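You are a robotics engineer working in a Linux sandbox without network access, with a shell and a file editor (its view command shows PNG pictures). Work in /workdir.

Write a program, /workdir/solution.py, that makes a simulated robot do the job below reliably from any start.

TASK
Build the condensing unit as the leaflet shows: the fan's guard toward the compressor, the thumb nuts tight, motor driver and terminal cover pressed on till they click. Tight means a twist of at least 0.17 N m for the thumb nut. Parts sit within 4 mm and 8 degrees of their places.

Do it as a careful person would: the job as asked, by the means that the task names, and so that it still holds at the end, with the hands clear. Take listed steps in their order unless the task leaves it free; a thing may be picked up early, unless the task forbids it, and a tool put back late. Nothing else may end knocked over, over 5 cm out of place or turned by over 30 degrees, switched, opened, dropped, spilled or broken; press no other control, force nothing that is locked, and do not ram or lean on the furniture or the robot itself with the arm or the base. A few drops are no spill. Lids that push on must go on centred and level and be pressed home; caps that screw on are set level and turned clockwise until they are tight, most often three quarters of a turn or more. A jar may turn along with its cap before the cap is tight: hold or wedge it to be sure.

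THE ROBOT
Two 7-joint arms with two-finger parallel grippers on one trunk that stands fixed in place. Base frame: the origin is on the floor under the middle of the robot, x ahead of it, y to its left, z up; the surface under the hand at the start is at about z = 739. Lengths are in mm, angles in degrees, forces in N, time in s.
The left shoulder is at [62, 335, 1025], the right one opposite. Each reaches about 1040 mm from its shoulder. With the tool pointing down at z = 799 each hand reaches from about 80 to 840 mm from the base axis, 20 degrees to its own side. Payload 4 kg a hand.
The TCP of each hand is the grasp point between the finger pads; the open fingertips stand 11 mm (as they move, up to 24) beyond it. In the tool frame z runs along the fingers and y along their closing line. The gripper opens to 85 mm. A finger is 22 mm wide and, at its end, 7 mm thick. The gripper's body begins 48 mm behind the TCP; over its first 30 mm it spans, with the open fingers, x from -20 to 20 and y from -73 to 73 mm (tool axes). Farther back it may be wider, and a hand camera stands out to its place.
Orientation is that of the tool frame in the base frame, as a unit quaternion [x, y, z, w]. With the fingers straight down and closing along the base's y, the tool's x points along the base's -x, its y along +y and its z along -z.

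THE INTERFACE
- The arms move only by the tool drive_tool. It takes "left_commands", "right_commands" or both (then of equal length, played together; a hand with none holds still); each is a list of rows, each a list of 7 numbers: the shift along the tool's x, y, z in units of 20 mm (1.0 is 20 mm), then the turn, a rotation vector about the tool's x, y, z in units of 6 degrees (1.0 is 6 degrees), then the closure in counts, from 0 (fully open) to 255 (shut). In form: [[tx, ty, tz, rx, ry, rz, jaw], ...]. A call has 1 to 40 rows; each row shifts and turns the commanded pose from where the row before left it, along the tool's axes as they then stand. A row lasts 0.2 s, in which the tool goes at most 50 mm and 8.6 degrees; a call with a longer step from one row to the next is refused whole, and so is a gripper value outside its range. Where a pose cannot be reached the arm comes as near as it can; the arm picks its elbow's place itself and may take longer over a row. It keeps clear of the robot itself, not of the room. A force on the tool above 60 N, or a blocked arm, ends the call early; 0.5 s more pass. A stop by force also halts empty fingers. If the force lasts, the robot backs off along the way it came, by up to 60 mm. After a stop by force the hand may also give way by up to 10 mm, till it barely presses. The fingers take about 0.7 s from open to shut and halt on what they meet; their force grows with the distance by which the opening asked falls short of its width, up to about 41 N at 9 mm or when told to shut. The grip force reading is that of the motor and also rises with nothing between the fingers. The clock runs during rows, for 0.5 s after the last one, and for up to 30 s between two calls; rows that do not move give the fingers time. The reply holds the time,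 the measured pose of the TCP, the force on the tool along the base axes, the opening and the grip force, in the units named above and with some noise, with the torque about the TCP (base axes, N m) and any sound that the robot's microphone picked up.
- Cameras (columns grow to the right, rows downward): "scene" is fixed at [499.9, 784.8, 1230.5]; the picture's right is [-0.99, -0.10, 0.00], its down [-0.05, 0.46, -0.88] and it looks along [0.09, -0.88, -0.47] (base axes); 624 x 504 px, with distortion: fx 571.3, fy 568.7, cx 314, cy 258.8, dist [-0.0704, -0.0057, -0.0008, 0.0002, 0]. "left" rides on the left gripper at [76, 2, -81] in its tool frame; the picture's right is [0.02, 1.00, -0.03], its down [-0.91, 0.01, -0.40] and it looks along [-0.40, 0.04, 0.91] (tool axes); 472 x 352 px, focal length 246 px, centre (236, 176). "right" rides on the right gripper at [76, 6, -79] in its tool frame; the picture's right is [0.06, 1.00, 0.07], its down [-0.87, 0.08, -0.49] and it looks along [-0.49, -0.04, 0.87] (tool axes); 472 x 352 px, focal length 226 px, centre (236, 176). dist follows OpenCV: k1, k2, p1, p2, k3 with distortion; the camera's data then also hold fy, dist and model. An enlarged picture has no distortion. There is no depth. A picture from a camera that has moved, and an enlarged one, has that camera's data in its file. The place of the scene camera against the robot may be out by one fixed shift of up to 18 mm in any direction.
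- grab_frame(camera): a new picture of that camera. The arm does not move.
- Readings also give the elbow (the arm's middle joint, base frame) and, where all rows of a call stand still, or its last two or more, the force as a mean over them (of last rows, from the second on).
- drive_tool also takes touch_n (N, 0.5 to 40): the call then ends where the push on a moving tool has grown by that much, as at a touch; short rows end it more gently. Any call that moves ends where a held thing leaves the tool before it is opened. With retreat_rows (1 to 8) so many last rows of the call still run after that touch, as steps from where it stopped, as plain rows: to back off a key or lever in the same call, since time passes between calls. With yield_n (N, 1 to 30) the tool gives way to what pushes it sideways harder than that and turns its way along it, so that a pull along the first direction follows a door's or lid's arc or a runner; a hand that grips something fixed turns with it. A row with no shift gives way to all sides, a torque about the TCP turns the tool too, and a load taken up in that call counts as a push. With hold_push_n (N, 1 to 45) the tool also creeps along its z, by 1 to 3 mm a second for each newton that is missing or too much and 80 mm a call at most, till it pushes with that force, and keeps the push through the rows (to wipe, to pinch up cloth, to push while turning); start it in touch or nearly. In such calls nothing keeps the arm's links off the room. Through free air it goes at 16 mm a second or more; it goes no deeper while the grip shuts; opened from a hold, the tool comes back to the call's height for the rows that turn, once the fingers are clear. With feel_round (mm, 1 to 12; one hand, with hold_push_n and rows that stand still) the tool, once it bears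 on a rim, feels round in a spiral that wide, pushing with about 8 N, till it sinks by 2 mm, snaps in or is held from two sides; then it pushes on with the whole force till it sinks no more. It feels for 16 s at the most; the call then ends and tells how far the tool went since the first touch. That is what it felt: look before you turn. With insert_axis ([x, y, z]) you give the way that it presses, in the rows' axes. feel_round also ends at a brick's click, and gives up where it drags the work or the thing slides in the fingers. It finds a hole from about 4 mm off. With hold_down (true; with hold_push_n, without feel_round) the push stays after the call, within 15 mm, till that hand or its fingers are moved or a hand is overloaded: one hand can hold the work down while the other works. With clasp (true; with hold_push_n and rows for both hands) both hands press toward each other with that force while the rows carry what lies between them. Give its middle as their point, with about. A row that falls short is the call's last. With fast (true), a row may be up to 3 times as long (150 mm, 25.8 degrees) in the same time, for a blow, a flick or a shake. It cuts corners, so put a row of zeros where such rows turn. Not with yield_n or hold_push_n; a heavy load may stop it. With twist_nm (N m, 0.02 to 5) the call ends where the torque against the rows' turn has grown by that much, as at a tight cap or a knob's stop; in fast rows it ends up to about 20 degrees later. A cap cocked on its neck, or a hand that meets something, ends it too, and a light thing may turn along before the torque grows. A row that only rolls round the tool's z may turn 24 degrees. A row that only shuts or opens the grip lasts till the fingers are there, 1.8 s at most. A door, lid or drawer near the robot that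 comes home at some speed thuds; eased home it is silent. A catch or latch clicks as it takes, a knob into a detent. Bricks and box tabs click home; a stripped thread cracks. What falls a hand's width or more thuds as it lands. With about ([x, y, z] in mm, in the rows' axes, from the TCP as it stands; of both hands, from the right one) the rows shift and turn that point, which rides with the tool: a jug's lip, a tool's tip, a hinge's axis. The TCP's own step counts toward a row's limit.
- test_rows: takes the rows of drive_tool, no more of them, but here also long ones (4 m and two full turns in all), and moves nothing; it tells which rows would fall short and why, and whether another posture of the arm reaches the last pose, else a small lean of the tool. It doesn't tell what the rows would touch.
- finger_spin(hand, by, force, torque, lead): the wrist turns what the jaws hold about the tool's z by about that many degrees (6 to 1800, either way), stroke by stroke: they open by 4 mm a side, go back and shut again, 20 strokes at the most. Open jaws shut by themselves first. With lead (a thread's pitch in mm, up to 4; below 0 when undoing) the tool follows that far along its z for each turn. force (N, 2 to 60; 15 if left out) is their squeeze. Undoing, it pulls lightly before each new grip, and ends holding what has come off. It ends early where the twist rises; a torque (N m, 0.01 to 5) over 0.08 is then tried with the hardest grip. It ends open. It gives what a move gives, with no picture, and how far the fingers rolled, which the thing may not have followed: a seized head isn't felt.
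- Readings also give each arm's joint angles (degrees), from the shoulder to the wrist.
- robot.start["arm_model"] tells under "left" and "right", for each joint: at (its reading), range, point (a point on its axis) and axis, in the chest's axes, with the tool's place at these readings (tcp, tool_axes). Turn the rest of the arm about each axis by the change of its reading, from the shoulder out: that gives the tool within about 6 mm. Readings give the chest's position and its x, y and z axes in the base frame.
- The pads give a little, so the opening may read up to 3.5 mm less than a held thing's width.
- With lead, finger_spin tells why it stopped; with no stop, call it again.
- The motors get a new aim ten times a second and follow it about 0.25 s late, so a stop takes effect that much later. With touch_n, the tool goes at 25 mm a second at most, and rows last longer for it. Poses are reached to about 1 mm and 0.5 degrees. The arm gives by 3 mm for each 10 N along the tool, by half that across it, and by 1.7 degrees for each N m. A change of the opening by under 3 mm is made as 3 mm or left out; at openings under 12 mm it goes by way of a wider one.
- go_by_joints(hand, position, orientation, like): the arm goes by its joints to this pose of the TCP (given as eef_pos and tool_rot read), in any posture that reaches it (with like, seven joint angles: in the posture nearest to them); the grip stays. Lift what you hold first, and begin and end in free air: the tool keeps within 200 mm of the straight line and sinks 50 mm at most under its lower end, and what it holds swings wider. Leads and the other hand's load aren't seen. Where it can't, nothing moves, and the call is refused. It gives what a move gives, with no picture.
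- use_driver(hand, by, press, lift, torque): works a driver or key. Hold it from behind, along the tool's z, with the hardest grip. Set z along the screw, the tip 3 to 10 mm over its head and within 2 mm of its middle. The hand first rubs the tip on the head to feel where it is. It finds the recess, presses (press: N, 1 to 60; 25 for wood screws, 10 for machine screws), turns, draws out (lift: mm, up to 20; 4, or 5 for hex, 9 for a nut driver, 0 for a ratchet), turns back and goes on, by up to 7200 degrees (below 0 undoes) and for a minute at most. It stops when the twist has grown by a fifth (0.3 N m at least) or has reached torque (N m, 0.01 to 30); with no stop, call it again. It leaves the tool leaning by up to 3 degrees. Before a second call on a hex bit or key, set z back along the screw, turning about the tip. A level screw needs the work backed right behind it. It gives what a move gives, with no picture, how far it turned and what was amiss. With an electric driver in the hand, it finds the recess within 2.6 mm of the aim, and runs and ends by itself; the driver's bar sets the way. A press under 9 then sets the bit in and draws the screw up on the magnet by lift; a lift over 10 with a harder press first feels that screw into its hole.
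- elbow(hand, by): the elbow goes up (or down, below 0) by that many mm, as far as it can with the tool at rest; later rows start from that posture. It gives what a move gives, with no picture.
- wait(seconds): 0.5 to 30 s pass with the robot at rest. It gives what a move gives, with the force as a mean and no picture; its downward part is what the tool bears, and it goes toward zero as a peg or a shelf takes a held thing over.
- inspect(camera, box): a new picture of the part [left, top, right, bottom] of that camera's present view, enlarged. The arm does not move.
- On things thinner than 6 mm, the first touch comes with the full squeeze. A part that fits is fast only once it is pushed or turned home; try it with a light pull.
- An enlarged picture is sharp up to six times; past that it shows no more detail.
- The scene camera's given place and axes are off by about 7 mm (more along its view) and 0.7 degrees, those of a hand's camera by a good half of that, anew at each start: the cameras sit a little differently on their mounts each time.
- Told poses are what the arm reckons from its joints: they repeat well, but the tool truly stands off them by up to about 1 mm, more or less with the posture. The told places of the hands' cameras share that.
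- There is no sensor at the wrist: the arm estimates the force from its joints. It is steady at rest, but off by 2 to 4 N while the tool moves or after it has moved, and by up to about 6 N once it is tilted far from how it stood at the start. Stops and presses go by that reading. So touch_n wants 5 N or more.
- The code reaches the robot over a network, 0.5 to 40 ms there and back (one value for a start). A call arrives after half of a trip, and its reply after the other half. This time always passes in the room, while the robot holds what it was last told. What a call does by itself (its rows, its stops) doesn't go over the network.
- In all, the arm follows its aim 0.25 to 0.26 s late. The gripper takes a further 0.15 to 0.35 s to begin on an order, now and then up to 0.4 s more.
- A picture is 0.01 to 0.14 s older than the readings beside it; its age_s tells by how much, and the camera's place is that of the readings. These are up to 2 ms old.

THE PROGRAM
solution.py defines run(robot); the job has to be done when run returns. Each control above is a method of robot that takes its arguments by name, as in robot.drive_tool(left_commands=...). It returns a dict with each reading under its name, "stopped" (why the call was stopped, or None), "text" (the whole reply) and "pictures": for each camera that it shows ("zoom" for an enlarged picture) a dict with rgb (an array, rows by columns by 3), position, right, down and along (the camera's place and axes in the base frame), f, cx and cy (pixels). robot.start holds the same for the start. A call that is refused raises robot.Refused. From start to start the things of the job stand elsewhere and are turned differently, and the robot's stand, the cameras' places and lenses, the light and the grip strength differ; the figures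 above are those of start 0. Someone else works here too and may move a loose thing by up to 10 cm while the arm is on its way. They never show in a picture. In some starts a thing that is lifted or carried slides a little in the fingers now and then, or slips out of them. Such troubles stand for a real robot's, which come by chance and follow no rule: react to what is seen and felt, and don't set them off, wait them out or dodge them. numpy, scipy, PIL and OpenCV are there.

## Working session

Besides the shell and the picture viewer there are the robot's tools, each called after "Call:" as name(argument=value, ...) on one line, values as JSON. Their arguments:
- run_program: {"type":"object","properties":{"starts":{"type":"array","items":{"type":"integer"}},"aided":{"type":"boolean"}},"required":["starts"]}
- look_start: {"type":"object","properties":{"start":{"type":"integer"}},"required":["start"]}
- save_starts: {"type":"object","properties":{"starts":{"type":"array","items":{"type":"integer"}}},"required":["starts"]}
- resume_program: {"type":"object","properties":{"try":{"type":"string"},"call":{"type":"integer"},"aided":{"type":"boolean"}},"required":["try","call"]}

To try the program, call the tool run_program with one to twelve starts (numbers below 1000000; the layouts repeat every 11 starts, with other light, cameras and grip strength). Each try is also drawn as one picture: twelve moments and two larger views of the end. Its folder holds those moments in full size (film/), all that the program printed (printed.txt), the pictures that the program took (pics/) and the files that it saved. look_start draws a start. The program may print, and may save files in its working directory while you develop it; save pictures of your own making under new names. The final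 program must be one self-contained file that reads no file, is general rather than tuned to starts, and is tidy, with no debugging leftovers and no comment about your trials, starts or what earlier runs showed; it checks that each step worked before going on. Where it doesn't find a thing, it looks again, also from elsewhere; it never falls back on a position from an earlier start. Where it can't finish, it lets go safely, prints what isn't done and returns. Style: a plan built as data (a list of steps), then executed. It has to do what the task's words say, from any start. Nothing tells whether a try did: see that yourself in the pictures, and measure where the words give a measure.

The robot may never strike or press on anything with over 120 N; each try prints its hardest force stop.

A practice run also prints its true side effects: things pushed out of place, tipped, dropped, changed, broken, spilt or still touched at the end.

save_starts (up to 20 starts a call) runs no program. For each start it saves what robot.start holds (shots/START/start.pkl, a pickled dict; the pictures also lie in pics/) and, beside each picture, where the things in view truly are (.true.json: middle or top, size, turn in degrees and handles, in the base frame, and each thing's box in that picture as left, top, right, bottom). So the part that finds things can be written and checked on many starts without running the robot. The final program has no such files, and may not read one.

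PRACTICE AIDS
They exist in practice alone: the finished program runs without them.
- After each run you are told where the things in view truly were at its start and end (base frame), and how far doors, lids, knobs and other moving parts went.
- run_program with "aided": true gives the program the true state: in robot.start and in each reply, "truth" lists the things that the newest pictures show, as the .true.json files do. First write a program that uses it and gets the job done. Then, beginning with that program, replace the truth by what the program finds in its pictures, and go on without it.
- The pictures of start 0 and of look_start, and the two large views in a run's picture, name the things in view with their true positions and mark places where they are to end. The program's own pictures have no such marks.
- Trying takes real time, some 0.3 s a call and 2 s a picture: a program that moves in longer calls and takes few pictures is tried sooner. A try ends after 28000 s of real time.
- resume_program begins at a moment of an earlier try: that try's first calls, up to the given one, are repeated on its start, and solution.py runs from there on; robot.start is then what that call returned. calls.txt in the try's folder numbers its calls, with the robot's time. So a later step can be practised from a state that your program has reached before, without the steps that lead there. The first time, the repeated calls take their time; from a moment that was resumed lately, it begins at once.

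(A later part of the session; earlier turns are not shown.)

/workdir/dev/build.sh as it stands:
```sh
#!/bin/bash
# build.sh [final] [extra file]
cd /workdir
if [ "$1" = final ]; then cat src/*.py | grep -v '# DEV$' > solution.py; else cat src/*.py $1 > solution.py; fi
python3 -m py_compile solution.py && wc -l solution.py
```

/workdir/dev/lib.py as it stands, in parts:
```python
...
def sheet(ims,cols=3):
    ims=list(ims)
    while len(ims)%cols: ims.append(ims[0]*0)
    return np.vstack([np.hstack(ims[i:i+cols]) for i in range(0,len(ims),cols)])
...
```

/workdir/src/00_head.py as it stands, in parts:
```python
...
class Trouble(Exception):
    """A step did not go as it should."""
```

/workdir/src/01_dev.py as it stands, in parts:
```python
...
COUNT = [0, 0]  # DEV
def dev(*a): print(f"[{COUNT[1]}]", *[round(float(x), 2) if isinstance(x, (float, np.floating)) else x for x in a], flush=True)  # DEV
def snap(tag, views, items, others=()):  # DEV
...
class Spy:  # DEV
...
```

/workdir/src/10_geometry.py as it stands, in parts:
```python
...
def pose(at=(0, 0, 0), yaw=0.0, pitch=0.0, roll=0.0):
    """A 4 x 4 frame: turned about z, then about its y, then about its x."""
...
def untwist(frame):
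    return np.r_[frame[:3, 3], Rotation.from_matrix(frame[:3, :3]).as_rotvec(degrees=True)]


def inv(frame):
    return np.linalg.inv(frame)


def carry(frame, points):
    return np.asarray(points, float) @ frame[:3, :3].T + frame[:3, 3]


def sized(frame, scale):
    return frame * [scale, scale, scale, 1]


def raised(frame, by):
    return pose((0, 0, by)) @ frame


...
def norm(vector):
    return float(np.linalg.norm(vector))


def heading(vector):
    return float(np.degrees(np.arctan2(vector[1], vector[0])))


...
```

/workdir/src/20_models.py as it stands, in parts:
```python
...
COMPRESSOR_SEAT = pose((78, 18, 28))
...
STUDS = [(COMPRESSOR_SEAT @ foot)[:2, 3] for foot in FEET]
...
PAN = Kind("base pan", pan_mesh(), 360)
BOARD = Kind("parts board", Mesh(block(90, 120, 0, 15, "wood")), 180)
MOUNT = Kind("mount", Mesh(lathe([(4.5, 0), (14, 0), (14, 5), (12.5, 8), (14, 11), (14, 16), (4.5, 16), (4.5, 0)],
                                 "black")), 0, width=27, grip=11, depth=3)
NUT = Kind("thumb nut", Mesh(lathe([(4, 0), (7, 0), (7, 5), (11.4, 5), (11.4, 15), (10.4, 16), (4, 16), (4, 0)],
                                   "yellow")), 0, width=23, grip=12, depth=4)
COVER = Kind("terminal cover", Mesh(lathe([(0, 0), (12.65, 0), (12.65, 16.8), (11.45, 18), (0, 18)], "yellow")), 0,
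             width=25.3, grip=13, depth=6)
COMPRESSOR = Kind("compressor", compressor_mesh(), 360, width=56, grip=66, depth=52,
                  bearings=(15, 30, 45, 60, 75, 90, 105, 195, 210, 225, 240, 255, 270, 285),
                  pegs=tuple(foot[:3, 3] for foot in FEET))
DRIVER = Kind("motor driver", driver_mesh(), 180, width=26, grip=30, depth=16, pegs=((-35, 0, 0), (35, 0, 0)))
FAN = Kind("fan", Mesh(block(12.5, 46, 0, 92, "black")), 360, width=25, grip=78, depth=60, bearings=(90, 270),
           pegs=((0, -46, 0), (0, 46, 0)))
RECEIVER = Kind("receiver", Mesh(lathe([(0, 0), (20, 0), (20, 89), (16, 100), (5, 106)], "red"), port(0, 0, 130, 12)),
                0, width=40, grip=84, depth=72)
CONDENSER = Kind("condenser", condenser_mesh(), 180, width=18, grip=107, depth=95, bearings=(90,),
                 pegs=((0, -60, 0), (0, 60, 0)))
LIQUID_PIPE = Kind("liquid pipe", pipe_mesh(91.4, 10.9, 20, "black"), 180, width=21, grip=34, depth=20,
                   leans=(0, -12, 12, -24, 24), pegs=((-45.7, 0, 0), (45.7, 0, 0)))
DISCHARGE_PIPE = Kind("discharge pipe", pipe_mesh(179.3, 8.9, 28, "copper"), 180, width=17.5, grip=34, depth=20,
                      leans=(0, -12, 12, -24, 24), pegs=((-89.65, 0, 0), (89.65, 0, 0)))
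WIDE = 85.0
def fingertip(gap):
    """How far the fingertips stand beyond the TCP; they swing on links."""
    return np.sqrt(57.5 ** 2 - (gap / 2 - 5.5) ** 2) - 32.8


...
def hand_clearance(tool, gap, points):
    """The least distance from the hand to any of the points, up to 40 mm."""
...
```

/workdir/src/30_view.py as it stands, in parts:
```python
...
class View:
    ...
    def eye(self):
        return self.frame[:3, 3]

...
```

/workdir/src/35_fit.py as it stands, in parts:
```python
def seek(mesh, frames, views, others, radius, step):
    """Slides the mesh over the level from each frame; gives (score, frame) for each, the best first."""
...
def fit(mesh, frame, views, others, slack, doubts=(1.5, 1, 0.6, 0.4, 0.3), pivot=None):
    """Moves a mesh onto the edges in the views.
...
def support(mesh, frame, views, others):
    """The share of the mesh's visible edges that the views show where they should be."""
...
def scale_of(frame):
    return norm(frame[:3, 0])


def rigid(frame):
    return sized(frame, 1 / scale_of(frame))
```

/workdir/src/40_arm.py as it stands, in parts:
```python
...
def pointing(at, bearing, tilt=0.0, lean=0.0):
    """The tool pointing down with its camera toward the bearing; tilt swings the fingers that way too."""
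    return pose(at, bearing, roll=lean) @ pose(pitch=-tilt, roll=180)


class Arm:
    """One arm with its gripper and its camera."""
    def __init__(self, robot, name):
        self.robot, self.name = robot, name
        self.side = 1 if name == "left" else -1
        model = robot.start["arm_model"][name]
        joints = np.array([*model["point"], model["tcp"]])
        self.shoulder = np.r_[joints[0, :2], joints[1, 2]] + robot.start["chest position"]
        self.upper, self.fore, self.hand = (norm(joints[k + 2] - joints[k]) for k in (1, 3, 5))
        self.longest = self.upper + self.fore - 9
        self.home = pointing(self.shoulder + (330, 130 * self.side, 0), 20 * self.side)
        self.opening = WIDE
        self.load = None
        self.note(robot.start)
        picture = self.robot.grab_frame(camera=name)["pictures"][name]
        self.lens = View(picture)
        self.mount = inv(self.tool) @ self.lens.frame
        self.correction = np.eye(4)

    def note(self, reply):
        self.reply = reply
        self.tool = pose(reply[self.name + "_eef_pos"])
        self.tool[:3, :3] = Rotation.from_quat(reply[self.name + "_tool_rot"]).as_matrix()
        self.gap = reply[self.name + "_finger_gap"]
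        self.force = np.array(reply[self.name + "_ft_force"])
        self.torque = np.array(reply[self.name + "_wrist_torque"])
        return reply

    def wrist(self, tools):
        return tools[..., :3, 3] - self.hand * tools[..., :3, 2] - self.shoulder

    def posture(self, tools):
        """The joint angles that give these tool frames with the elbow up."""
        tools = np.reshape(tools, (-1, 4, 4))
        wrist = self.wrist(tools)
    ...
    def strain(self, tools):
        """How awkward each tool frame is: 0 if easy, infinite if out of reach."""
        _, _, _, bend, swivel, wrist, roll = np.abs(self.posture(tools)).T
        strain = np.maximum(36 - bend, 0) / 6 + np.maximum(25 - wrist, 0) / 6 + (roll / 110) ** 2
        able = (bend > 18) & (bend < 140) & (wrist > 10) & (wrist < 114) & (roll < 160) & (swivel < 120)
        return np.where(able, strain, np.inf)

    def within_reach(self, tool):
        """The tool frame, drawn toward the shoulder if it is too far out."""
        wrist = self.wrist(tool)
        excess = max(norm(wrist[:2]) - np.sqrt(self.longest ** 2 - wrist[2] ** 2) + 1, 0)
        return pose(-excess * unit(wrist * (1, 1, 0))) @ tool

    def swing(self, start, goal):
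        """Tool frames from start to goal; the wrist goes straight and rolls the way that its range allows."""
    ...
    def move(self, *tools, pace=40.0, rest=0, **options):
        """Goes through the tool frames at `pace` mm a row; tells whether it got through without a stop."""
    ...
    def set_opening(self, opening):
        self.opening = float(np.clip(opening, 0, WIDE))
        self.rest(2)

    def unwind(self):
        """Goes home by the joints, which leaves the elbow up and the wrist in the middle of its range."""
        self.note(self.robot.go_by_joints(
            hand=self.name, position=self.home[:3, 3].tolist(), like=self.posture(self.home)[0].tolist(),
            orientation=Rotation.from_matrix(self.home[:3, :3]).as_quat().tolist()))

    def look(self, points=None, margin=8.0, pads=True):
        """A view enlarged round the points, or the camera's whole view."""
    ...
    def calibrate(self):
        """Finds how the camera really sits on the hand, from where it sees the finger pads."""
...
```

View /workdir/start0/pics/000_scene.png

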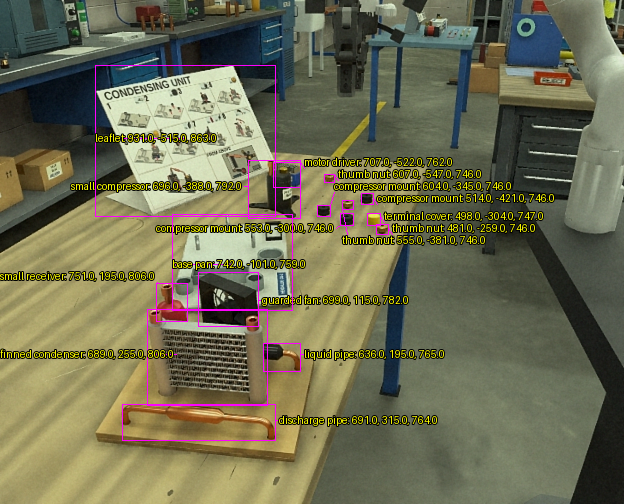

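```bash
cd /workdir && cat > dev/t.py <<'EOF'
exec(open('dev/lib.py').read())
for s in (0,9):
    out=pickle.load(open(f'runs/010_start{s}/survey.pkl','rb'))
    cv2.imwrite(f'view/survey{s}.png',sheet([o[4][:,:,::-1] for o in out],3))
EOF
python3 dev/t.py; ls runs; cat shots/0/pics/*left*.true.json | head -c 2500
```

```text
002_start1
003_start0
004_start0
005_start0
006_start0
007_start0
009_start0
010_start0
010_start9
{"time_s": 0.0, "things": [{"name": "compressor mount", "centre": [553.0, -300.0, 746.0], "size": [24.0, 24.0, 15.0], "yaw": -79.0, "tilt": 0, "foot_top_z": [739.0, 754.0], "box": [21, 109, 45, 128]}, {"name": "compressor mount", "centre": [604.0, -345.0, 746.0], "size": [24.0, 24.0, 15.0], "yaw": -85.0, "tilt": 0, "foot_top_z": [739.0, 754.0], "box": [2, 139, 26, 157]}, {"name": "compressor mount", "centre": [514.0, -421.0, 746.0], "size": [24.0, 24.0, 15.0], "yaw": -91.0, "tilt": 0, "foot_top_z": [739.0, 754.0]}, {"name": "small compressor", "centre": [696.0, -388.0, 792.0], "size": [108.0, 122.0, 107.0], "yaw": -118.0, "tilt": 0, "foot_top_z": [739.0, 846.0], "box": [0, 177, 47, 229]}, {"name": "guarded fan", "centre": [699.0, 115.0, 782.0], "size": [24.0, 87.0, 87.0], "yaw": -120.0, "tilt": 0, "foot_top_z": [739.0, 825.0], "box": [260, 178, 309, 245]}, {"name": "finned condenser", "centre": [689.0, 255.0, 806.0], "size": [21.0, 134.0, 122.0], "yaw": 88.0, "tilt": 0, "foot_top_z": [745.0, 867.0], "box": [339, 165, 405, 268]}, {"name": "small receiver", "centre": [751.0, 195.0, 806.0], "size": [38.0, 38.0, 122.0], "yaw": -68.0, "tilt": 0, "foot_top_z": [745.0, 867.0], "box": [306, 217, 331, 246]}, {"name": "discharge pipe", "centre": [691.0, 315.0, 764.0], "size": [176.0, 16.0, 40.0], "yaw": 178.0, "tilt": 0, "foot_top_z": [745.0, 784.0], "box": [392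, 156, 406, 215]}, {"name": "liquid pipe", "centre": [636.0, 195.0, 765.0], "size": [94.0, 19.0, 42.0], "yaw": 178.0, "tilt": 0, "foot_top_z": [745.0, 786.0], "box": [319, 147, 340, 198]}, {"name": "thumb nut", "centre": [481.0, -259.0, 746.0], "size": [22.0, 22.0, 15.0], "yaw": -94.0, "tilt": 0, "foot_top_z": [739.0, 754.0], "box": [35, 63, 55, 80]}, {"name": "thumb nut", "centre": [607.0, -547.0, 746.0], "size": [22.0, 22.0, 15.0], "yaw": -70.0, "tilt": 0, "foot_top_z": [739.0, 754.0]}, {"name": "thumb nut", "centre": [555.0, -381.0, 746.0], "size": [22.0, 22.0, 15.0], "yaw": -90.0, "tilt": 0, "foot_top_z": [739.0, 754.0]}, {"name": "terminal cover", "centre": [498.0, -304.0, 747.0], "size": [24.0, 24.0, 17.0], "yaw": -121.0, "tilt": 0, "foot_top_z": [739.0, 756.0], "box": [7, 73, 32, 91]}, {"name": "motor driver", "centre": [707.0, -522.0, 762.0], "size": [66.0, 24.0, 47.0], "yaw": -25.0, "tilt": 0, "foot_top_z": [739.0, 786.0]}, {"name": "base pan", "centre": [742.0, -101.0, 759.0], "size": [301.0, 188.0, 41.0], "yaw": -80.0, "tilt": 0, "foot_top_z": [739.0, 780.0], "box": [73, 162, 249, 262]}, {"name": "
```

View /workdir/view/survey0.png

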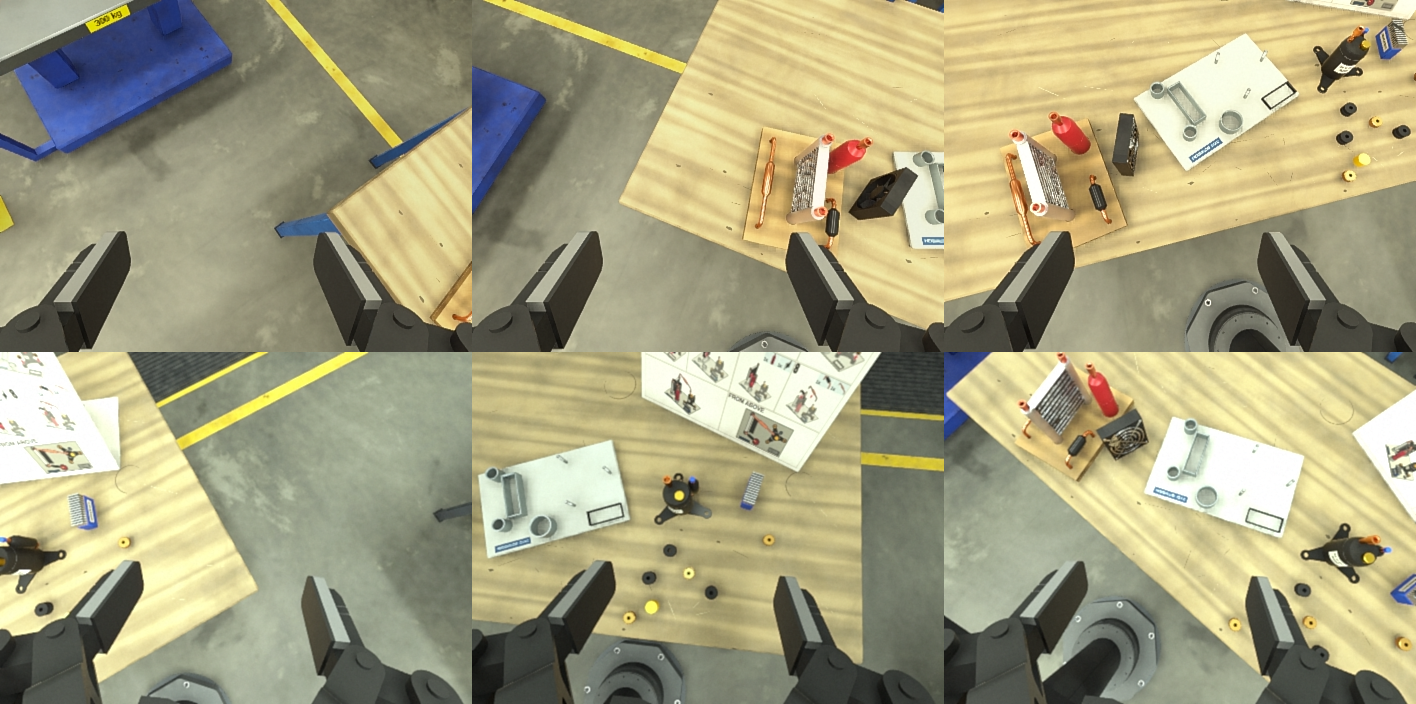

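View /workdir/view/survey9.png

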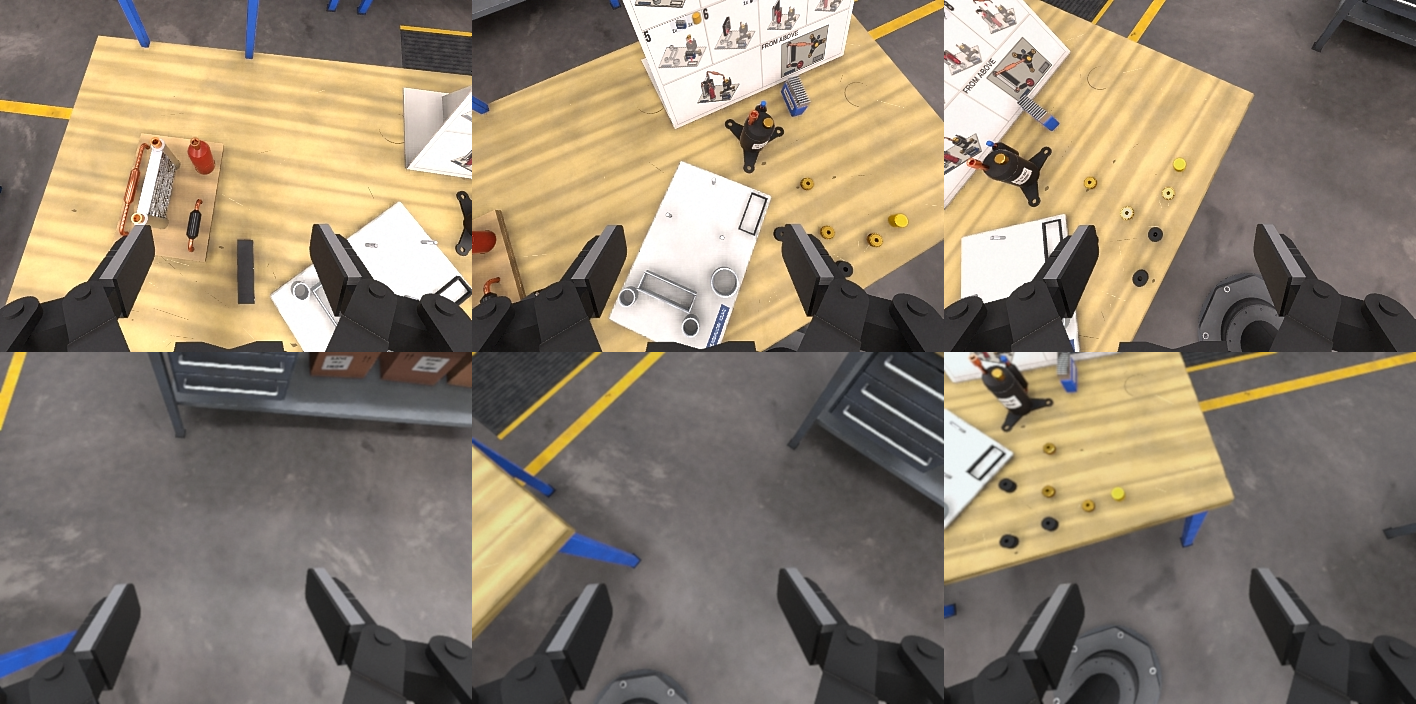

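```bash
cd /workdir && cat > dev/t.py <<'EOF'
import json,glob,numpy as np
for s in range(11):
    th={}
    for f in glob.glob(f'shots/{s}/pics/*.true.json'):
        for t in json.load(open(f))['things']:
            th[(t['name'],tuple(t['centre']))]=t
    print(s,' '.join(f"{t['name'].split()[-1][:4] if 'pipe' not in t['name'] else t['name'][:3]}({t['centre'][0]:.0f},{t['centre'][1]:.0f},{t['yaw']:.0f})" for k,t in sorted(th.items())))
EOF
python3 dev/t.py
```

```text
0 pan(742,-101,-80) moun(514,-421,-91) moun(553,-300,-79) moun(604,-345,-85) dis(691,315,178) cond(689,255,88) fan(699,115,-120) leaf(931,-515,-123) liq(636,195,178) driv(707,-522,-25) comp(696,-388,-118) rece(751,195,-68) cove(498,-304,-121) nut(481,-259,-94) nut(555,-381,-90) nut(607,-547,-70)
1 pan(766,165,-127) moun(611,-159,-110) moun(699,-69,-41) moun(750,-162,-111) dis(608,575,179) cond(606,511,89) fan(653,343,-78) liq(550,446,179) driv(929,-252,13) boar(606,507,-91) comp(879,-108,-62) rece(674,448,-68) cove(697,-214,-95) nut(556,-6,-91) nut(627,-247,-97) nut(685,-131,-90)
2 pan(764,-47,-82) moun(600,-98,-90) moun(643,-213,-92) moun(650,-422,-136) dis(659,370,174) cond(652,307,84) fan(848,171,-76) liq(592,248,174) driv(780,-428,15) boar(652,304,-96) comp(763,-293,-72) rece(712,240,63) cove(606,-403,-89) nut(483,-389,-126) nut(523,-239,-75) nut(538,-136,-56)
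3 pan(684,140,-80) moun(569,12,-56) moun(632,-164,-92) moun(679,-150,-51) dis(688,554,169) cond(677,495,79) fan(666,349,-96) liq(615,445,169) driv(903,-262,-37) boar(676,492,-101) comp(828,-114,-91) rece(728,427,65) cove(691,-195,-91) nut(540,-52,-64) nut(556,-150,-48) nut(580,-51,-62)
4 pan(752,13,-80) moun(534,-137,-71) moun(554,-301,-58) moun(606,-256,-89) dis(711,438,179) cond(710,373,89) fan(671,231,-95) liq(651,306,179) driv(764,-341,10) boar(710,368,-91) comp(775,-236,-80) rece(778,307,67) cove(635,-414,-101) nut(537,-248,-114) nut(577,-104,-105) nut(583,-209,-94)
5 pan(738,-18,-95) moun(566,-268,-98) moun(604,-350,-105) moun(629,-245,-69) dis(674,400,-174) cond(680,336,96) fan(810,173,-93) liq(632,265,-173) driv(676,-441,41) boar(681,332,-84) comp(729,-256,-99) rece(754,281,-153) cove(654,-371,-96) nut(506,-164,-102) nut(537,-235,-84) nut(543,-384,-63)
6 pan(720,-90,-103) moun(553,-303,-69) moun(592,-364,-77) moun(658,-324,-98) dis(717,389,176) cond(712,325,86) fan(775,130,-99) liq(653,263,176) driv(666,-496,-33) comp(761,-356,-104) rece(776,258,-69) cove(474,-412,-74) nut(484,-299,-102) nut(514,-210,-73) nut(523,-384,-120)
7 pan(730,138,-83) moun(602,-32,-126) moun(627,-74,-73) moun(631,-245,-86) dis(696,591,165) cond(678,525,75) fan(705,345,-74) liq(602,473,165) driv(824,-271,10) comp(833,-124,-54) rece(730,442,102) cove(723,-275,-118) nut(534,-83,-78) nut(620,-146,-81) nut(716,-78,-119)
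8 pan(728,14,-94) moun(503,-256,-84) moun(532,-225,-137) moun(598,-221,-120) dis(752,442,145) cond(716,393,55) fan(792,213,-94) liq(638,372,145) driv(721,-391,-15) boar(714,390,-125) comp(757,-272,-85) rece(735,307,66) cove(617,-399,-119) nut(538,-140,-62) nut(546,-301,-88) nut(743,-176,-103)
9 pan(523,436,-13) moun(484,213,-57) moun(544,156,-70) moun(588,276,-17) dis(346,896,-143) cond(385,845,127) fan(393,640,-45) liq(380,758,-143) driv(883,279,27) boar(387,841,-53) comp(783,341,-60) rece(477,836,-141) cove(652,52,-37) nut(605,189,-88) nut(606,99,-54) nut(695,234,-38)
10 moun(501,-182,-94) moun(563,-372,-94) moun(574,-415,-78) dis(731,311,176) cond(726,243,86) fan(738,82,-107) liq(663,177,176) driv(610,-556,-21) comp(695,-446,-108) rece(794,172,78) cove(547,-309,-129) nut(455,-356,-78) nut(484,-534,-130) nut(533,-437,-99)
```

```bash
cd /workdir && cat > src/50_bench.py <<'EOF'


# ---------------------------------------------------------------- what stands on the bench

@dataclass(eq=False)
class Thing:
    kind: Kind
    frame: np.ndarray       # with the scale
    built: bool = False     # part of the unit

    @property
    def at(self):
        return self.frame[:3, 3]

    @property
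    def points(self):
        return carry(self.frame, self.kind.points)

    @property
    def corners(self):
        return carry(self.frame, self.kind.mesh.corners)


class Bench:
    """Where everything is, and how the arms get about among it."""

    def __init__(self, robot):
        self.arms = [Arm(robot, name) for name in ("left", "right")]
        self.level, self.scale = 739.0, 1.0
        self.things = []

    def first(self, kind):
        return next(thing for thing in self.things if thing.kind is kind)

    def solids(self, *but):
        return [(thing.kind.mesh, thing.frame) for thing in self.things if thing not in but]

    def obstacles(self, *but):
        return np.concatenate([[(0, 0, self.level)]] + [thing.points for thing in self.things if thing not in but])

    def shift(self, thing, frame):
        """Notes a thing's new frame; the pan takes along what is built on it."""
        change = frame @ inv(thing.frame)
        for other in self.things:
            if other is thing or (other.built and thing.kind is PAN):
                other.frame = change @ other.frame

    def route(self, arm, goal):
        """Tool frames up, across and down to the goal, over everything near the way."""
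        start = arm.tool
        across = np.array([start, *arm.swing(start, goal)])
        body = np.array([(x, y, fingertip(arm.gap)) for x in (-11, 11) for y in (-50, 50)])
        if arm.load:
            body = np.r_[body, carry(inv(start), arm.load.corners)]
        hang = max(-(body @ tool[2, :3]).min() for tool in across)
        points = self.obstacles(arm.load)
        near = cKDTree(across[:, :2, 3]).query(points[:, :2])[0] < 170
        height = points[near, 2].max(initial=self.level) + hang + 25
        up, down = ([arm.within_reach(raised(tool, rise)) for rise in np.linspace(0, max(height - tool[2, 3], 0), 4)]
                    for tool in (start, goal))
        return [*up[1:], *arm.swing(up[-1], down[-1]), *down[2:0:-1], goal]

    def travel(self, arm, goal):
        for other in self.arms:
            if other is not arm:
                self.park(other)
        if not arm.move(*self.route(arm, goal), rest=2):
            raise Trouble(f"the {arm.name} arm was stopped on its way")

    def park(self, arm):
        if norm(arm.tool[:3, 3] - arm.home[:3, 3]) > 20:
            arm.move(*self.route(arm, arm.home))

    def sight(self, arm, thing, spots=(), radius=6.0):
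        """Measures a standing thing near where it was, most closely at the spots; tells whether it is there."""
        mesh, others = thing.kind.mesh, self.solids(thing)
        views = [arm.look(thing.corners, radius + 3)]
        yaws = np.degrees(np.array([0, -1, 1, -2, 2]) * 1.5 / norm(mesh.high[:2])) if thing.kind.period else [0]
        frame = seek(mesh, [thing.frame @ pose(yaw=yaw) for yaw in yaws], views, others, radius, 1.0)[0][1]
        frame = fit(mesh, frame, views, others, (3, 3, 0, 0, 0, 3, 0))
        share = support(mesh, frame, views, others)
        if len(spots) and share > 0.5:
            spots = carry(frame, spots)
            close = [arm.look(spot[None], 24) for spot in spots]
            rough = frame  # DEV
            frame = fit(mesh, frame, close, others, (0.3, 0.3, 0, 0, 0, 0.1, 0), (0.8, 0.5, 0.3), pose(spots.mean(0)))
            dev("  close", carry(frame @ inv(rough), spots.mean(0)) - spots.mean(0), support(mesh, frame, close, others)); views += close  # DEV
        dev("sight", thing.kind.name, frame[:3, 3], heading(frame[:, 0]), "moved", untwist(inv(rigid(thing.frame)) @ rigid(frame))[[0, 1, 5]], "support", share)  # DEV
        snap(thing.kind.name, views, [(mesh, frame)], others)  # DEV
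        if share > 0.5:
            self.shift(thing, frame)
        return share > 0.5

    def sight_load(self, arm):
        """Measures how a thing lies in the fingers; tells whether it is there."""
        thing = arm.load
        mesh, others = thing.kind.mesh, self.solids(thing)
        views = [arm.look(thing.corners, 3)]
        pivot = arm.tool @ pose((0, 0, fingertip(arm.gap) - 8))
        frame = fit(mesh, thing.frame, views, others, (2, 0.5, 0.5, 0.5, 1.5, 1.5, 0), pivot=pivot)
        share = support(mesh, frame, views, others)
        dev("in hand", thing.kind.name, untwist(inv(pivot) @ frame @ inv(thing.frame) @ pivot), "support", share)  # DEV
        snap("held", views, [(mesh, frame)], others)  # DEV
        if share > 0.5:
            thing.frame = frame
            arm.take(thing)
        return share > 0.5
EOF
cat > src/60_grips.py <<'EOF'


# ---------------------------------------------------------------- choosing a grip

TILTS = (0, 6, 12, 18, 24, 30, 36, 42, 48)


def grip_on(kind, scale, bearing, tilt, lean=0.0):
    """The tool's frame on a part that stands at the origin."""
    sine, cosine = np.sin(np.radians(abs(tilt))), np.cos(np.radians(tilt))
    beyond = ((kind.grip - kind.depth) * scale - 6.1 * sine - 4.9 * (1 - cosine)) / cosine
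    back = fingertip(kind.width * scale) - min(beyond, 22)
    return pointing((0, 0, kind.grip * scale), bearing, tilt, lean) @ pose((0, 0, -back))


def lookout(tool, rise):
    """Where the hand waits and looks before it goes down to the tool frame."""
    return raised(tool, rise) @ pose((0, 0, -45))


@dataclass
class Grip:
    cost: float
    arm: Arm
    take: np.ndarray    # the tool's frame on the thing
    turn: np.ndarray    # how the thing will be turned on its seat


def best_turn(arm, kind, frame, hold, rise, gap, points):
    """Of the turns that leave a part looking the same, the one that suits the hand best; and its cost."""
    turns = kind.turns
    tools = np.array([rigid(frame) @ turn @ hold for turn in turns])
    strains = np.maximum(arm.strain(tools), arm.strain(raised(tools, rise)))
    best = np.inf, turns[0]
    for k in np.argsort(strains):
        if strains[k] >= best[0]:
            break
        room = min(hand_clearance(tool, gap, points) for tool in (tools[k], raised(tools[k], rise),
                                                                  lookout(tools[k], rise)))
        cost = strains[k] + (max(14 - room, 0) / 4) ** 2
        if room > 1.5 and cost < best[0]:
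            best = cost, turns[k]
    return best


def choose_grip(bench, thing, seat, entry, tilts=TILTS):
    """The arm and the grip that suit both the taking and the seating best, or None."""
    kind, best = thing.kind, None
    width = kind.width * bench.scale
    points = bench.obstacles(thing)
    here, there = (points[np.linalg.norm(points[:, :2] - f[:2, 3], axis=1) < 220] for f in (thing.frame, seat))
    for tilt, lean, bearing, arm in itertools.product(tilts, kind.leans, kind.bearings, bench.arms):
        cost = (abs(tilt) + 1.5 * abs(lean)) / 8
        limit = best.cost if best else np.inf
        hold = grip_on(kind, bench.scale, bearing, tilt, lean)
        if cost < limit:
            putting, second = best_turn(arm, kind, seat, hold, entry + 10, width + 8, there)
            if cost + putting < limit:
                taking, first = best_turn(arm, kind, thing.frame, hold, 25, width + 16, here)
                if cost + putting + taking < limit:
                    best = Grip(cost + putting + taking, arm, first @ hold, second @ inv(first))
                    best.note = (arm.name, tilt, lean, bearing, round(float(taking), 1), round(float(putting), 1))  # DEV
    dev("grip", kind.name, best and best.note)  # DEV
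    return best
EOF
python3 - <<'EOF'
import re
p='/workdir/src/40_arm.py'; s=open(p).read()
s=s.replace('''        self.load = None
        self.note''','''        self.load, self.hold = None, np.eye(4)
        self.note''')
s=s.replace('''        self.torque = np.array(reply[self.name + "_wrist_torque"])
        return reply
''','''        self.torque = np.array(reply[self.name + "_wrist_torque"])
        if self.load:
            self.load.frame = self.tool @ self.hold
        return reply

    def take(self, thing):
        """From now on the thing rides with the tool."""
        self.load, self.hold = thing, inv(self.tool) @ thing.frame
''')
open(p,'w').write(s)
EOF
cat > dev/seed.py <<'EOF'

NAMES = {"compressor mount": MOUNT, "small compressor": COMPRESSOR, "guarded fan": FAN, "finned condenser": CONDENSER, "small receiver": RECEIVER, "discharge pipe": DISCHARGE_PIPE, "liquid pipe": LIQUID_PIPE, "thumb nut": NUT, "terminal cover": COVER, "motor driver": DRIVER, "base pan": PAN, "parts board": BOARD}
def seed(bench, truths):
    seen = {(t['name'], tuple(t['centre'])): t for tr in truths for t in tr if t['name'] in NAMES}.values()
    pan = next(t for t in seen if t['name'] == 'base pan')
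    bench.scale = pan['size'][0] / 320; bench.level = pan['foot_top_z'][0]
    for t in seen:
        k = NAMES[t['name']]
        T = sized(pose((*t['centre'][:2], t['foot_top_z'][0]), t['yaw']), bench.scale)
        if k is COMPRESSOR: T = T @ pose((-15.5, 0, 0))
        bench.things.append(Thing(k, T))
def save(bench, name):
    pickle.dump((bench.level, bench.scale, [(t.kind.name, t.frame, t.built) for t in bench.things], [(a.correction, a.opening, a.load and bench.things.index(a.load), a.hold) for a in bench.arms]), open(f'state_{COUNT[1]}_{name}.pkl', 'wb'))
def restore(bench, data):
    bench.level, bench.scale, things, arms = data
    kinds = {k.name: k for k in NAMES.values()}
    bench.things = [Thing(kinds[n], f, b) for n, f, b in things]
    for a, (c, o, l, h) in zip(bench.arms, arms):
        a.correction, a.opening, a.load, a.hold = c, o, None if l is None else bench.things[l], h
def pick(bench, thing, grip, squeeze=12):
    arm, width = grip.arm, thing.kind.width * bench.scale
    arm.opening = WIDE
    bench.travel(arm, lookout(rigid(thing.frame) @ grip.take, 20))
    assert bench.sight(arm, thing)
    tool = rigid(thing.frame) @ grip.take
    arm.opening = min(width + 16, WIDE)
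    arm.move(raised(tool, 25), rest=2)
    ok = arm.move(tool, touch_n=8)
    dev('at grip', ok, untwist(inv(tool) @ arm.tool), arm.force)
    arm.set_opening(width - squeeze)
    dev('gripped', arm.gap, width, arm.reply[arm.name + '_finger_force'], untwist(inv(tool) @ arm.tool), arm.force)
    arm.take(thing)
    arm.move(raised(arm.tool, 25), pace=10, rest=2)
    dev('lifted', arm.gap, arm.force)
    bench.sight_load(arm)
def hover(bench, thing, grip, host, seat, entry):
    arm = grip.arm
    def goal(): return host.frame @ seat @ grip.turn @ inv(arm.hold)
    bench.travel(arm, lookout(goal(), entry + 8))
    assert bench.sight_load(arm)
    assert bench.sight(arm, host, carry(raised(seat, entry / 2), thing.kind.pegs))
    arm.move(raised(goal(), entry + 8), pace=20)
    for k in range(3):
        want = raised(goal(), entry + 6 - 1.5 * k)
        arm.move(want, rest=1)
        miss = carry(thing.frame, thing.kind.pegs) - carry(want @ arm.hold, thing.kind.pegs)
        dev('  miss', miss.ravel())
        if np.abs(miss[:, :2]).max() < 0.35: break
    return goal()
def place(bench, thing, grip, host, seat, entry):
    arm = grip.arm
    goal = hover(bench, thing, grip, host, seat, entry)
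    for k in range(3):
        ok = arm.move(raised(goal, -2), touch_n=7, pace=4)
        dev('  down', ok, arm.tool[:3, 3] - goal[:3, 3], arm.force)
        if arm.tool[2, 3] - goal[2, 3] < 1.5: break
    else: raise Trouble('stuck')
    return goal
def release(bench, arm):
    thing, arm.load = arm.load, None
    thing.built = True
    arm.set_opening(arm.gap + 10)
    arm.move(raised(arm.tool, 25), lookout(arm.tool, 25), pace=15, rest=2)
    bench.sight(arm, thing)
EOF
cat > dev/x1.py <<'EOF'
def run(robot):
    robot = Spy(robot)
    bench = Bench(robot)
    truths = [robot.start['truth']]
    for a in bench.arms:
        a.unwind()
    views = []
    seed(bench, truths)
    pan = bench.first(PAN)
    for a in bench.arms:
        b = heading(pan.at - a.shoulder)
        bench.travel(a, pointing(a.shoulder + carry(pose(yaw=b), (690, 0, -30)), b, 36))
        a.calibrate()
        views.append(a.look(pan.corners))
    f = fit(PAN.mesh, pan.frame, views, bench.solids(pan), (5, 5, 5, 0, 0, 3, 3), (3, 2, 1, .6, .4))
    dev('pan', f[:3, 3], heading(f[:, 0]), scale_of(f), bench.scale)
    snap('pan', views, [(PAN.mesh, f)], bench.solids(pan))
    mounts = [t for t in bench.things if t.kind is MOUNT]
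    for m, (x, y) in zip(mounts, STUDS):
        seat = pose((x, y, 12))
        t = time.time(); g = choose_grip(bench, m, pan.frame @ seat, 31); dev(time.time() - t)
        pick(bench, m, g, 4); place(bench, m, g, pan, seat, 31); release(bench, g.arm)
    save(bench, 'mounts')
    m = bench.first(COMPRESSOR)
    g = choose_grip(bench, m, pan.frame @ COMPRESSOR_SEAT, 15)
    pick(bench, m, g); place(bench, m, g, pan, COMPRESSOR_SEAT, 15); release(bench, g.arm)
    save(bench, 'compressor')
EOF
dev/build.sh "dev/seed.py dev/x1.py"
```

```text
963 solution.py
```

Call:
run_program(starts=[0], aided=true)

```text
start 0: the program ran to its end; ended at 138 s after 89 calls; force stops 0; side effects: none; picture: runs/011_start0/film.png
truly, at the start (base frame, mm): compressor mount middle [553.0, -300.0, 746.0], turned -79.0 degrees; compressor mount middle [604.0, -345.0, 746.0], turned -85.0 degrees; compressor mount middle [514.0, -421.0, 746.0], turned -91.0 degrees; small compressor middle [696.0, -388.0, 792.0], turned -118.0 degrees; guarded fan middle [699.0, 115.0, 782.0], turned -120.0 degrees; finned condenser middle [689.0, 255.0, 806.0], turned 88.0 degrees; small receiver middle [751.0, 195.0, 806.0], turned -68.0 degrees; discharge pipe middle [691.0, 315.0, 764.0], turned 178.0 degrees; liquid pipe middle [636.0, 195.0, 765.0], turned 178.0 degrees; thumb nut middle [481.0, -259.0, 746.0], turned -94.0 degrees; thumb nut middle [607.0, -547.0, 746.0], turned -70.0 degrees; thumb nut middle [555.0, -381.0, 746.0], turned -90.0 degrees; terminal cover middle [498.0, -304.0, 747.0], turned -121.0 degrees; motor driver middle [707.0, -522.0, 762.0], turned -25.0 degrees; base pan middle [742.0, -101.0, 759.0], turned -80.0 degrees; leaflet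 middle [931.0, -515.0, 863.0], turned -123.0 degrees
truly, at the end (base frame, mm): compressor mount middle [817.0, -132.0, 758.0], turned -95.0 degrees; compressor mount middle [783.0, -227.0, 758.0], turned -65.0 degrees; compressor mount middle [717.0, -150.0, 758.0], turned -64.0 degrees; small compressor middle [774.0, -184.0, 819.0], turned -80.0 degrees; guarded fan middle [699.0, 115.0, 782.0], turned -120.0 degrees; finned condenser middle [689.0, 255.0, 806.0], turned 88.0 degrees; small receiver middle [751.0, 195.0, 806.0], turned -68.0 degrees; discharge pipe middle [691.0, 315.0, 764.0], turned 178.0 degrees; liquid pipe middle [636.0, 195.0, 765.0], turned 178.0 degrees; thumb nut middle [481.0, -259.0, 746.0], turned -94.0 degrees; thumb nut middle [607.0, -547.0, 746.0], turned -70.0 degrees; thumb nut middle [555.0, -381.0, 746.0], turned -90.0 degrees; terminal cover middle [498.0, -304.0, 747.0], turned -121.0 degrees; motor driver middle [707.0, -522.0, 762.0], turned -25.0 degrees; base pan middle [742.0, -101.0, 759.0], turned -80.0 degrees; leaflet middle [931.0, -515.0, 863.0], turned -123.0 degrees
8.7)
[32] 0.22
[34] sight mount [ 604.02 -345.19  739.  ] -85.05 moved [ 0.19  0.   -0.05] support 0.98
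[36] at grip True [ 0.3  -0.34  0.13  0.08  0.09 -0.05] [0.  0.9 0.3]
[37] gripped 25.6 25.4 13.1 [ 0.19 -0.32  0.22  0.05  0.1   0.42] [ 0.   0.7 -0.1]
[38] lifted 25.6 [-0.2  0.1 -0.5]
[39] in hand mount [-0.32 -0.36  0.52 -0.17 -0.01 -0.18] support 0.96
[41] in hand mount [-0.02 -0.05  0.36 -0.14 -0.04  0.02] support 0.89
[43]   close [-0.11 -0.1   0.  ] 0.97
[43] sight base pan [ 741.78 -100.77  739.  ] -79.46 moved [ 0.15 -0.05  0.02] support 0.93
[45]   miss [-0.22  1.06 -0.69]
[46]   miss [-0.02 -0.24 -0.59]
[47]   down True [-0.11 -0.34 -0.99] [0.2 0.  4.3]
[50] sight mount [ 782.65 -227.17  749.3 ] -64.81 moved [-0.13  0.34 -0.48] support 0.96
[50] grip mount ('right', 0, 0, 0, 0.0, 8.3)
[50] 0.51
[52] sight mount [ 514.49 -421.61  739.  ] -92.0 moved [ 0.6  0.5 -1. ] support 0.94
[54] at grip True [ 0.17 -0.17 -0.33 -0.05 -0.34  0.14] [1.  0.  0.3]
[55] gripped 25.6 25.4 14.2 [ 0.21 -0.39 -0.43 -0.49 -0.16  0.14] [ 1.3  0.8 -0.5]
[56] lifted 25.6 [-0.2  2.2 -2.1]
[57] in hand mount [-0.45 -0.4   0.69 -0.13 -0.03 -0.16] support 0.93
[59] in hand mount [-0.23  0.23  0.56 -0.1  -0.14 -0.26] support 0.93
[61]   close [-0.04  0.04 -0.  ] 0.92
[61] sight base pan [ 741.76 -100.72  739.  ] -79.45 moved [-0.05 -0.01  0.01] support 0.82
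[63]   miss [-0.26 -0.87  0.36]
[64]   miss [ 0.74  0.53 -0.44]
[65]   miss [-0.36  0.33  0.26]
[66]   down True [-0.34  0.02 -1.04] [-0.4  0.5  1.3]
[69] sight mount [ 716.78 -150.22  749.25] -64.81 moved [ 0.    0.32 -0.35] support 0.96
[69] grip compressor ('right', 12, 0, 105, 0.0, 0.0)
[71] sight compressor [ 702.64 -375.15  739.  ] -117.4 moved [ 0.11 -0.17  0.6 ] support 0.81
[73] at grip True [ 0.52 -0.24 -0.58 -0.27  0.39 -0.07] [-1.7  0.  -1.2]
[74] gripped 52.4 52.68 40.2 [ 0.16 -0.3   0.06 -0.27  0.39 -0.07] [-1.3  0.9 -1.6]
[75] lifted 52.4 [ 0.8 -0.8 -8.7]
[76] in hand compressor [ 0.06 -0.11  0.03  0.01  0.09  0.1 ] support 0.84
[78] in hand compressor [-0.24 -0.15  0.2   0.1   0.04 -0.04] support 0.83
[82]   close [ 0.14 -0.33  0.  ] 0.9
[82] sight base pan [ 741.97 -100.75  739.  ] -79.51 moved [ 0.07  0.2  -0.06] support 0.81
[84]   miss [-0.66 -0.79 -1.17 -0.29 -0.92 -0.73 -0.58 -1.17 -0.82]
[85]   miss [-0.21  0.14  0.46  0.09  0.03  1.08 -0.16 -0.18  0.83]
[86]   down True [ 0.1  -0.11 -0.  ] [-0.7 -1.2 -1.7]
[89] sight compressor [ 772.61 -169.35  765.35] -79.9 moved [-0.17  0.21 -0.17] support 0.7
```

```bash
cd /workdir/runs/011_start0 && head -22 printed.txt; ls . snaps; cut -c1-260 log.txt | sed -n '20,32p;84,89p'; cat > /workdir/dev/snaps.py <<'EOF'
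import sys,glob,cv2,numpy as np
run=glob.glob(f'/workdir/runs/{sys.argv[1]}*')[0]
ims=[]
for a in sys.argv[2:]:
    fs=sorted(glob.glob(f'{run}/snaps/{int(a):03d}_*')) if a.isdigit() else sorted(glob.glob(f'{run}/snaps/*{a}*'))
    for f in fs:
        im=cv2.imread(f); ims+=[im[:,i:i+472] for i in range(0,im.shape[1],472)]
c=min(len(ims),3 if len(ims)<=9 else 4)
while len(ims)%c: ims.append(ims[0]*0)
cv2.imwrite('/workdir/view/s.png',np.vstack([np.hstack(ims[i:i+c]) for i in range(0,len(ims),c)]))
EOF
python3 /workdir/dev/snaps.py 011 4 5 7 19 21 22
```

```text
[7] calibration left 0.98 [-0.86 -0.38  2.7   0.09  0.02 -0.45]
[12] calibration right 0.86 [ 2.97 -4.63 -3.03  0.72  0.16  0.2 ]
[13] pan [ 741.92 -100.97  739.28] -79.51 0.94 0.94
[13] grip mount ('right', 18, 0, 0, 0.8, 9.5)
[13] 0.21
[15] sight mount [ 553.2  -299.82  739.  ] -78.85 moved [-0.13  0.23  0.15] support 0.97
[17] at grip True [-0.53  0.53 -0.37 -0.06 -0.3   0.  ] [-0.4  0.7 -0.6]
[18] gripped 24.0 25.4 8.6 [-0.25  0.17 -0.07 -0.5   0.1  -0.22] [-0.5  0.2  0.3]
[19] lifted 24.0 [ 0.1 -0.4 -2.4]
[20] in hand mount [-0.26  0.19  0.74 -0.06 -0.33 -0.19] support 0.96
[22] in hand mount [-0.06  0.09  0.2  -0.06 -0.11 -0.07] support 0.94
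[24]   close [ 0.07 -0.13  0.  ] 0.95
[24] sight base pan [ 741.8  -100.61  739.  ] -79.48 moved [-0.42 -0.13  0.52] support 0.83
[26]   miss [-0.73 -0.09 -0.55]
[27]   miss [ 0.34 -0.15 -0.23]
[28]   down False [ 0.32 -0.03 27.06] [0.7 0.7 0.8]
[29]   down True [ 0.32 -0.13 -1.04] [-0.6  0.1  1. ]
[32] sight mount [ 816.46 -131.87  749.23] -94.03 moved [-0.18 -0.09  0.5 ] support 0.94
[32] grip mount ('right', 6, 0, 0, 0.0, 8.7)
[32] 0.22
[34] sight mount [ 604.02 -345.19  739.  ] -85.05 moved [ 0.19  0.   -0.05] support 0.98
[36] at grip True [ 0.3  -0.34  0.13  0.08  0.09 -0.05] [0.  0.9 0.3]
.:
calls.txt
film
film.png
log.txt
pics
printed.txt
snaps
solution.py
state_69_mounts.pkl
state_89_compressor.pkl

snaps:
001_7_pads.png
002_12_pads.png
003_13_pan.png
004_15_mount.png
005_20_held.png
006_22_held.png
007_24_base_pan.png
008_32_mount.png
009_34_mount.png
010_39_held.png
011_41_held.png
012_43_base_pan.png
013_50_mount.png
014_52_mount.png
015_57_held.png
016_59_held.png
017_61_base_pan.png
018_69_mount.png
019_71_compressor.png
020_76_held.png
021_78_held.png
022_82_base_pan.png
023_89_compressor.png
20 inspect {'camera': 'right', 'box': [167, 177, 278, 260]} 
21 drive_tool {'right_commands': 19} 51.8 [800.8, -145.9, 859.6] [-0.4, 1.7, -1.3] [-0.17, 0.09, -0.27] 24.0 8.5 [3.1, 63.7, -24.8, 41.0, 15.5, 61.3, 22.9] []
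22 inspect {'camera': 'right', 'box': [168, 177, 278, 259]} 
23 inspect {'camera': 'right', 'box': [0, 0, 472, 352]} 
24 inspect {'camera': 'right', 'box': [193, 142, 271, 201]} 
25 drive_tool {'right_commands': 3} 53.4 [812.1, -135.6, 818.3] [-0.2, 1.9, -1.1] [-0.29, -0.03, -0.18] 24.0 8.5 [4.4, 68.6, -24.2, 37.6, 15.7, 59.8, 23.8] []
26 drive_tool {'right_commands': 2} 54.5 [810.7, -135.6, 815.7] [-0.8, 1.2, -1.0] [0.02, 0.18, -0.35] 24.0 8.2 [4.5, 68.2, -23.9, 38.9, 16.0, 58.6, 23.4] []
27 drive_tool {'right_commands': 2} 55.4 [811.8, -135.9, 814.5] [-0.5, 0.8, -0.5] [-0.18, 0.18, -0.15] 24.0 9.3 [4.2, 68.5, -24.2, 38.6, 15.7, 58.6, 23.7] []
28 drive_tool {'right_commands': 10, 'touch_n': 7} 56.9 [811.8, -135.7, 806.3] [0.7, 0.7, 0.8] [-0.11, 0.15, -0.25] 24.0 8.7 [4.2, 69.0, -24.0, 39.1, 15.6, 57.7, 23.8] ["stopped in row 5 (right hand): the force on the tool changed by as much as was asked; the 
29 drive_tool {'right_commands': 8, 'touch_n': 7} 59.0 [811.8, -135.8, 778.2] [-0.6, 0.1, 1.0] [0.1, 0.15, -0.14] 24.0 8.6 [4.4, 70.7, -23.3, 40.1, 16.0, 54.9, 23.6] []
30 drive_tool {'right_commands': 2} 60.4 [811.3, -135.9, 777.6] [-0.1, 0.9, -0.3] [-0.21, 0.09, -0.16] 33.6 0.0 [4.4, 70.7, -23.3, 40.4, 16.0, 54.7, 23.6] []
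31 drive_tool {'right_commands': 8} 62.5 [800.4, -144.7, 845.5] [-2.1, -0.1, -1.0] [-0.01, -0.22, -0.33] 33.6 0.1 [3.3, 64.3, -23.8, 42.2, 15.0, 59.3, 23.5] []
32 inspect {'camera': 'right', 'box': [188, 140, 277, 207]} 
84 drive_tool {'right_commands': 2} 131.7 [770.3, -171.1, 856.3] [1.0, 0.4, -5.1] [-0.13, 0.3, -0.07] 52.4 40.8 [5.5, 60.5, -18.3, 45.4, 15.3, 63.9, 7.3] []
85 drive_tool {'right_commands': 2} 132.6 [770.7, -170.0, 856.5] [1.3, 0.0, -4.9] [-0.1, 0.36, 0.11] 52.4 40.8 [5.6, 60.5, -18.3, 45.4, 15.3, 63.9, 7.3] []
86 drive_tool {'right_commands': 6, 'touch_n': 7} 134.4 [770.7, -170.5, 836.2] [-0.7, -1.2, -1.7] [0.17, 0.34, -0.05] 52.4 41.5 [5.1, 61.2, -18.2, 47.9, 15.2, 60.3, 6.8] []
87 drive_tool {'right_commands': 2} 135.5 [770.6, -170.7, 834.1] [-0.1, -1.0, 0.0] [0.26, 0.08, -0.1] 62.8 0.1 [5.1, 61.3, -18.1, 48.0, 15.2, 60.1, 6.8] []
88 drive_tool {'right_commands': 8} 137.6 [761.3, -174.0, 903.3] [-1.4, 1.0, -0.9] [-0.14, -0.12, -0.1] 62.8 0.0 [4.9, 56.3, -18.6, 45.8, 14.1, 67.2, 7.4] []
89 inspect {'camera': 'right', 'box': [89, 59, 440, 320]} 
```

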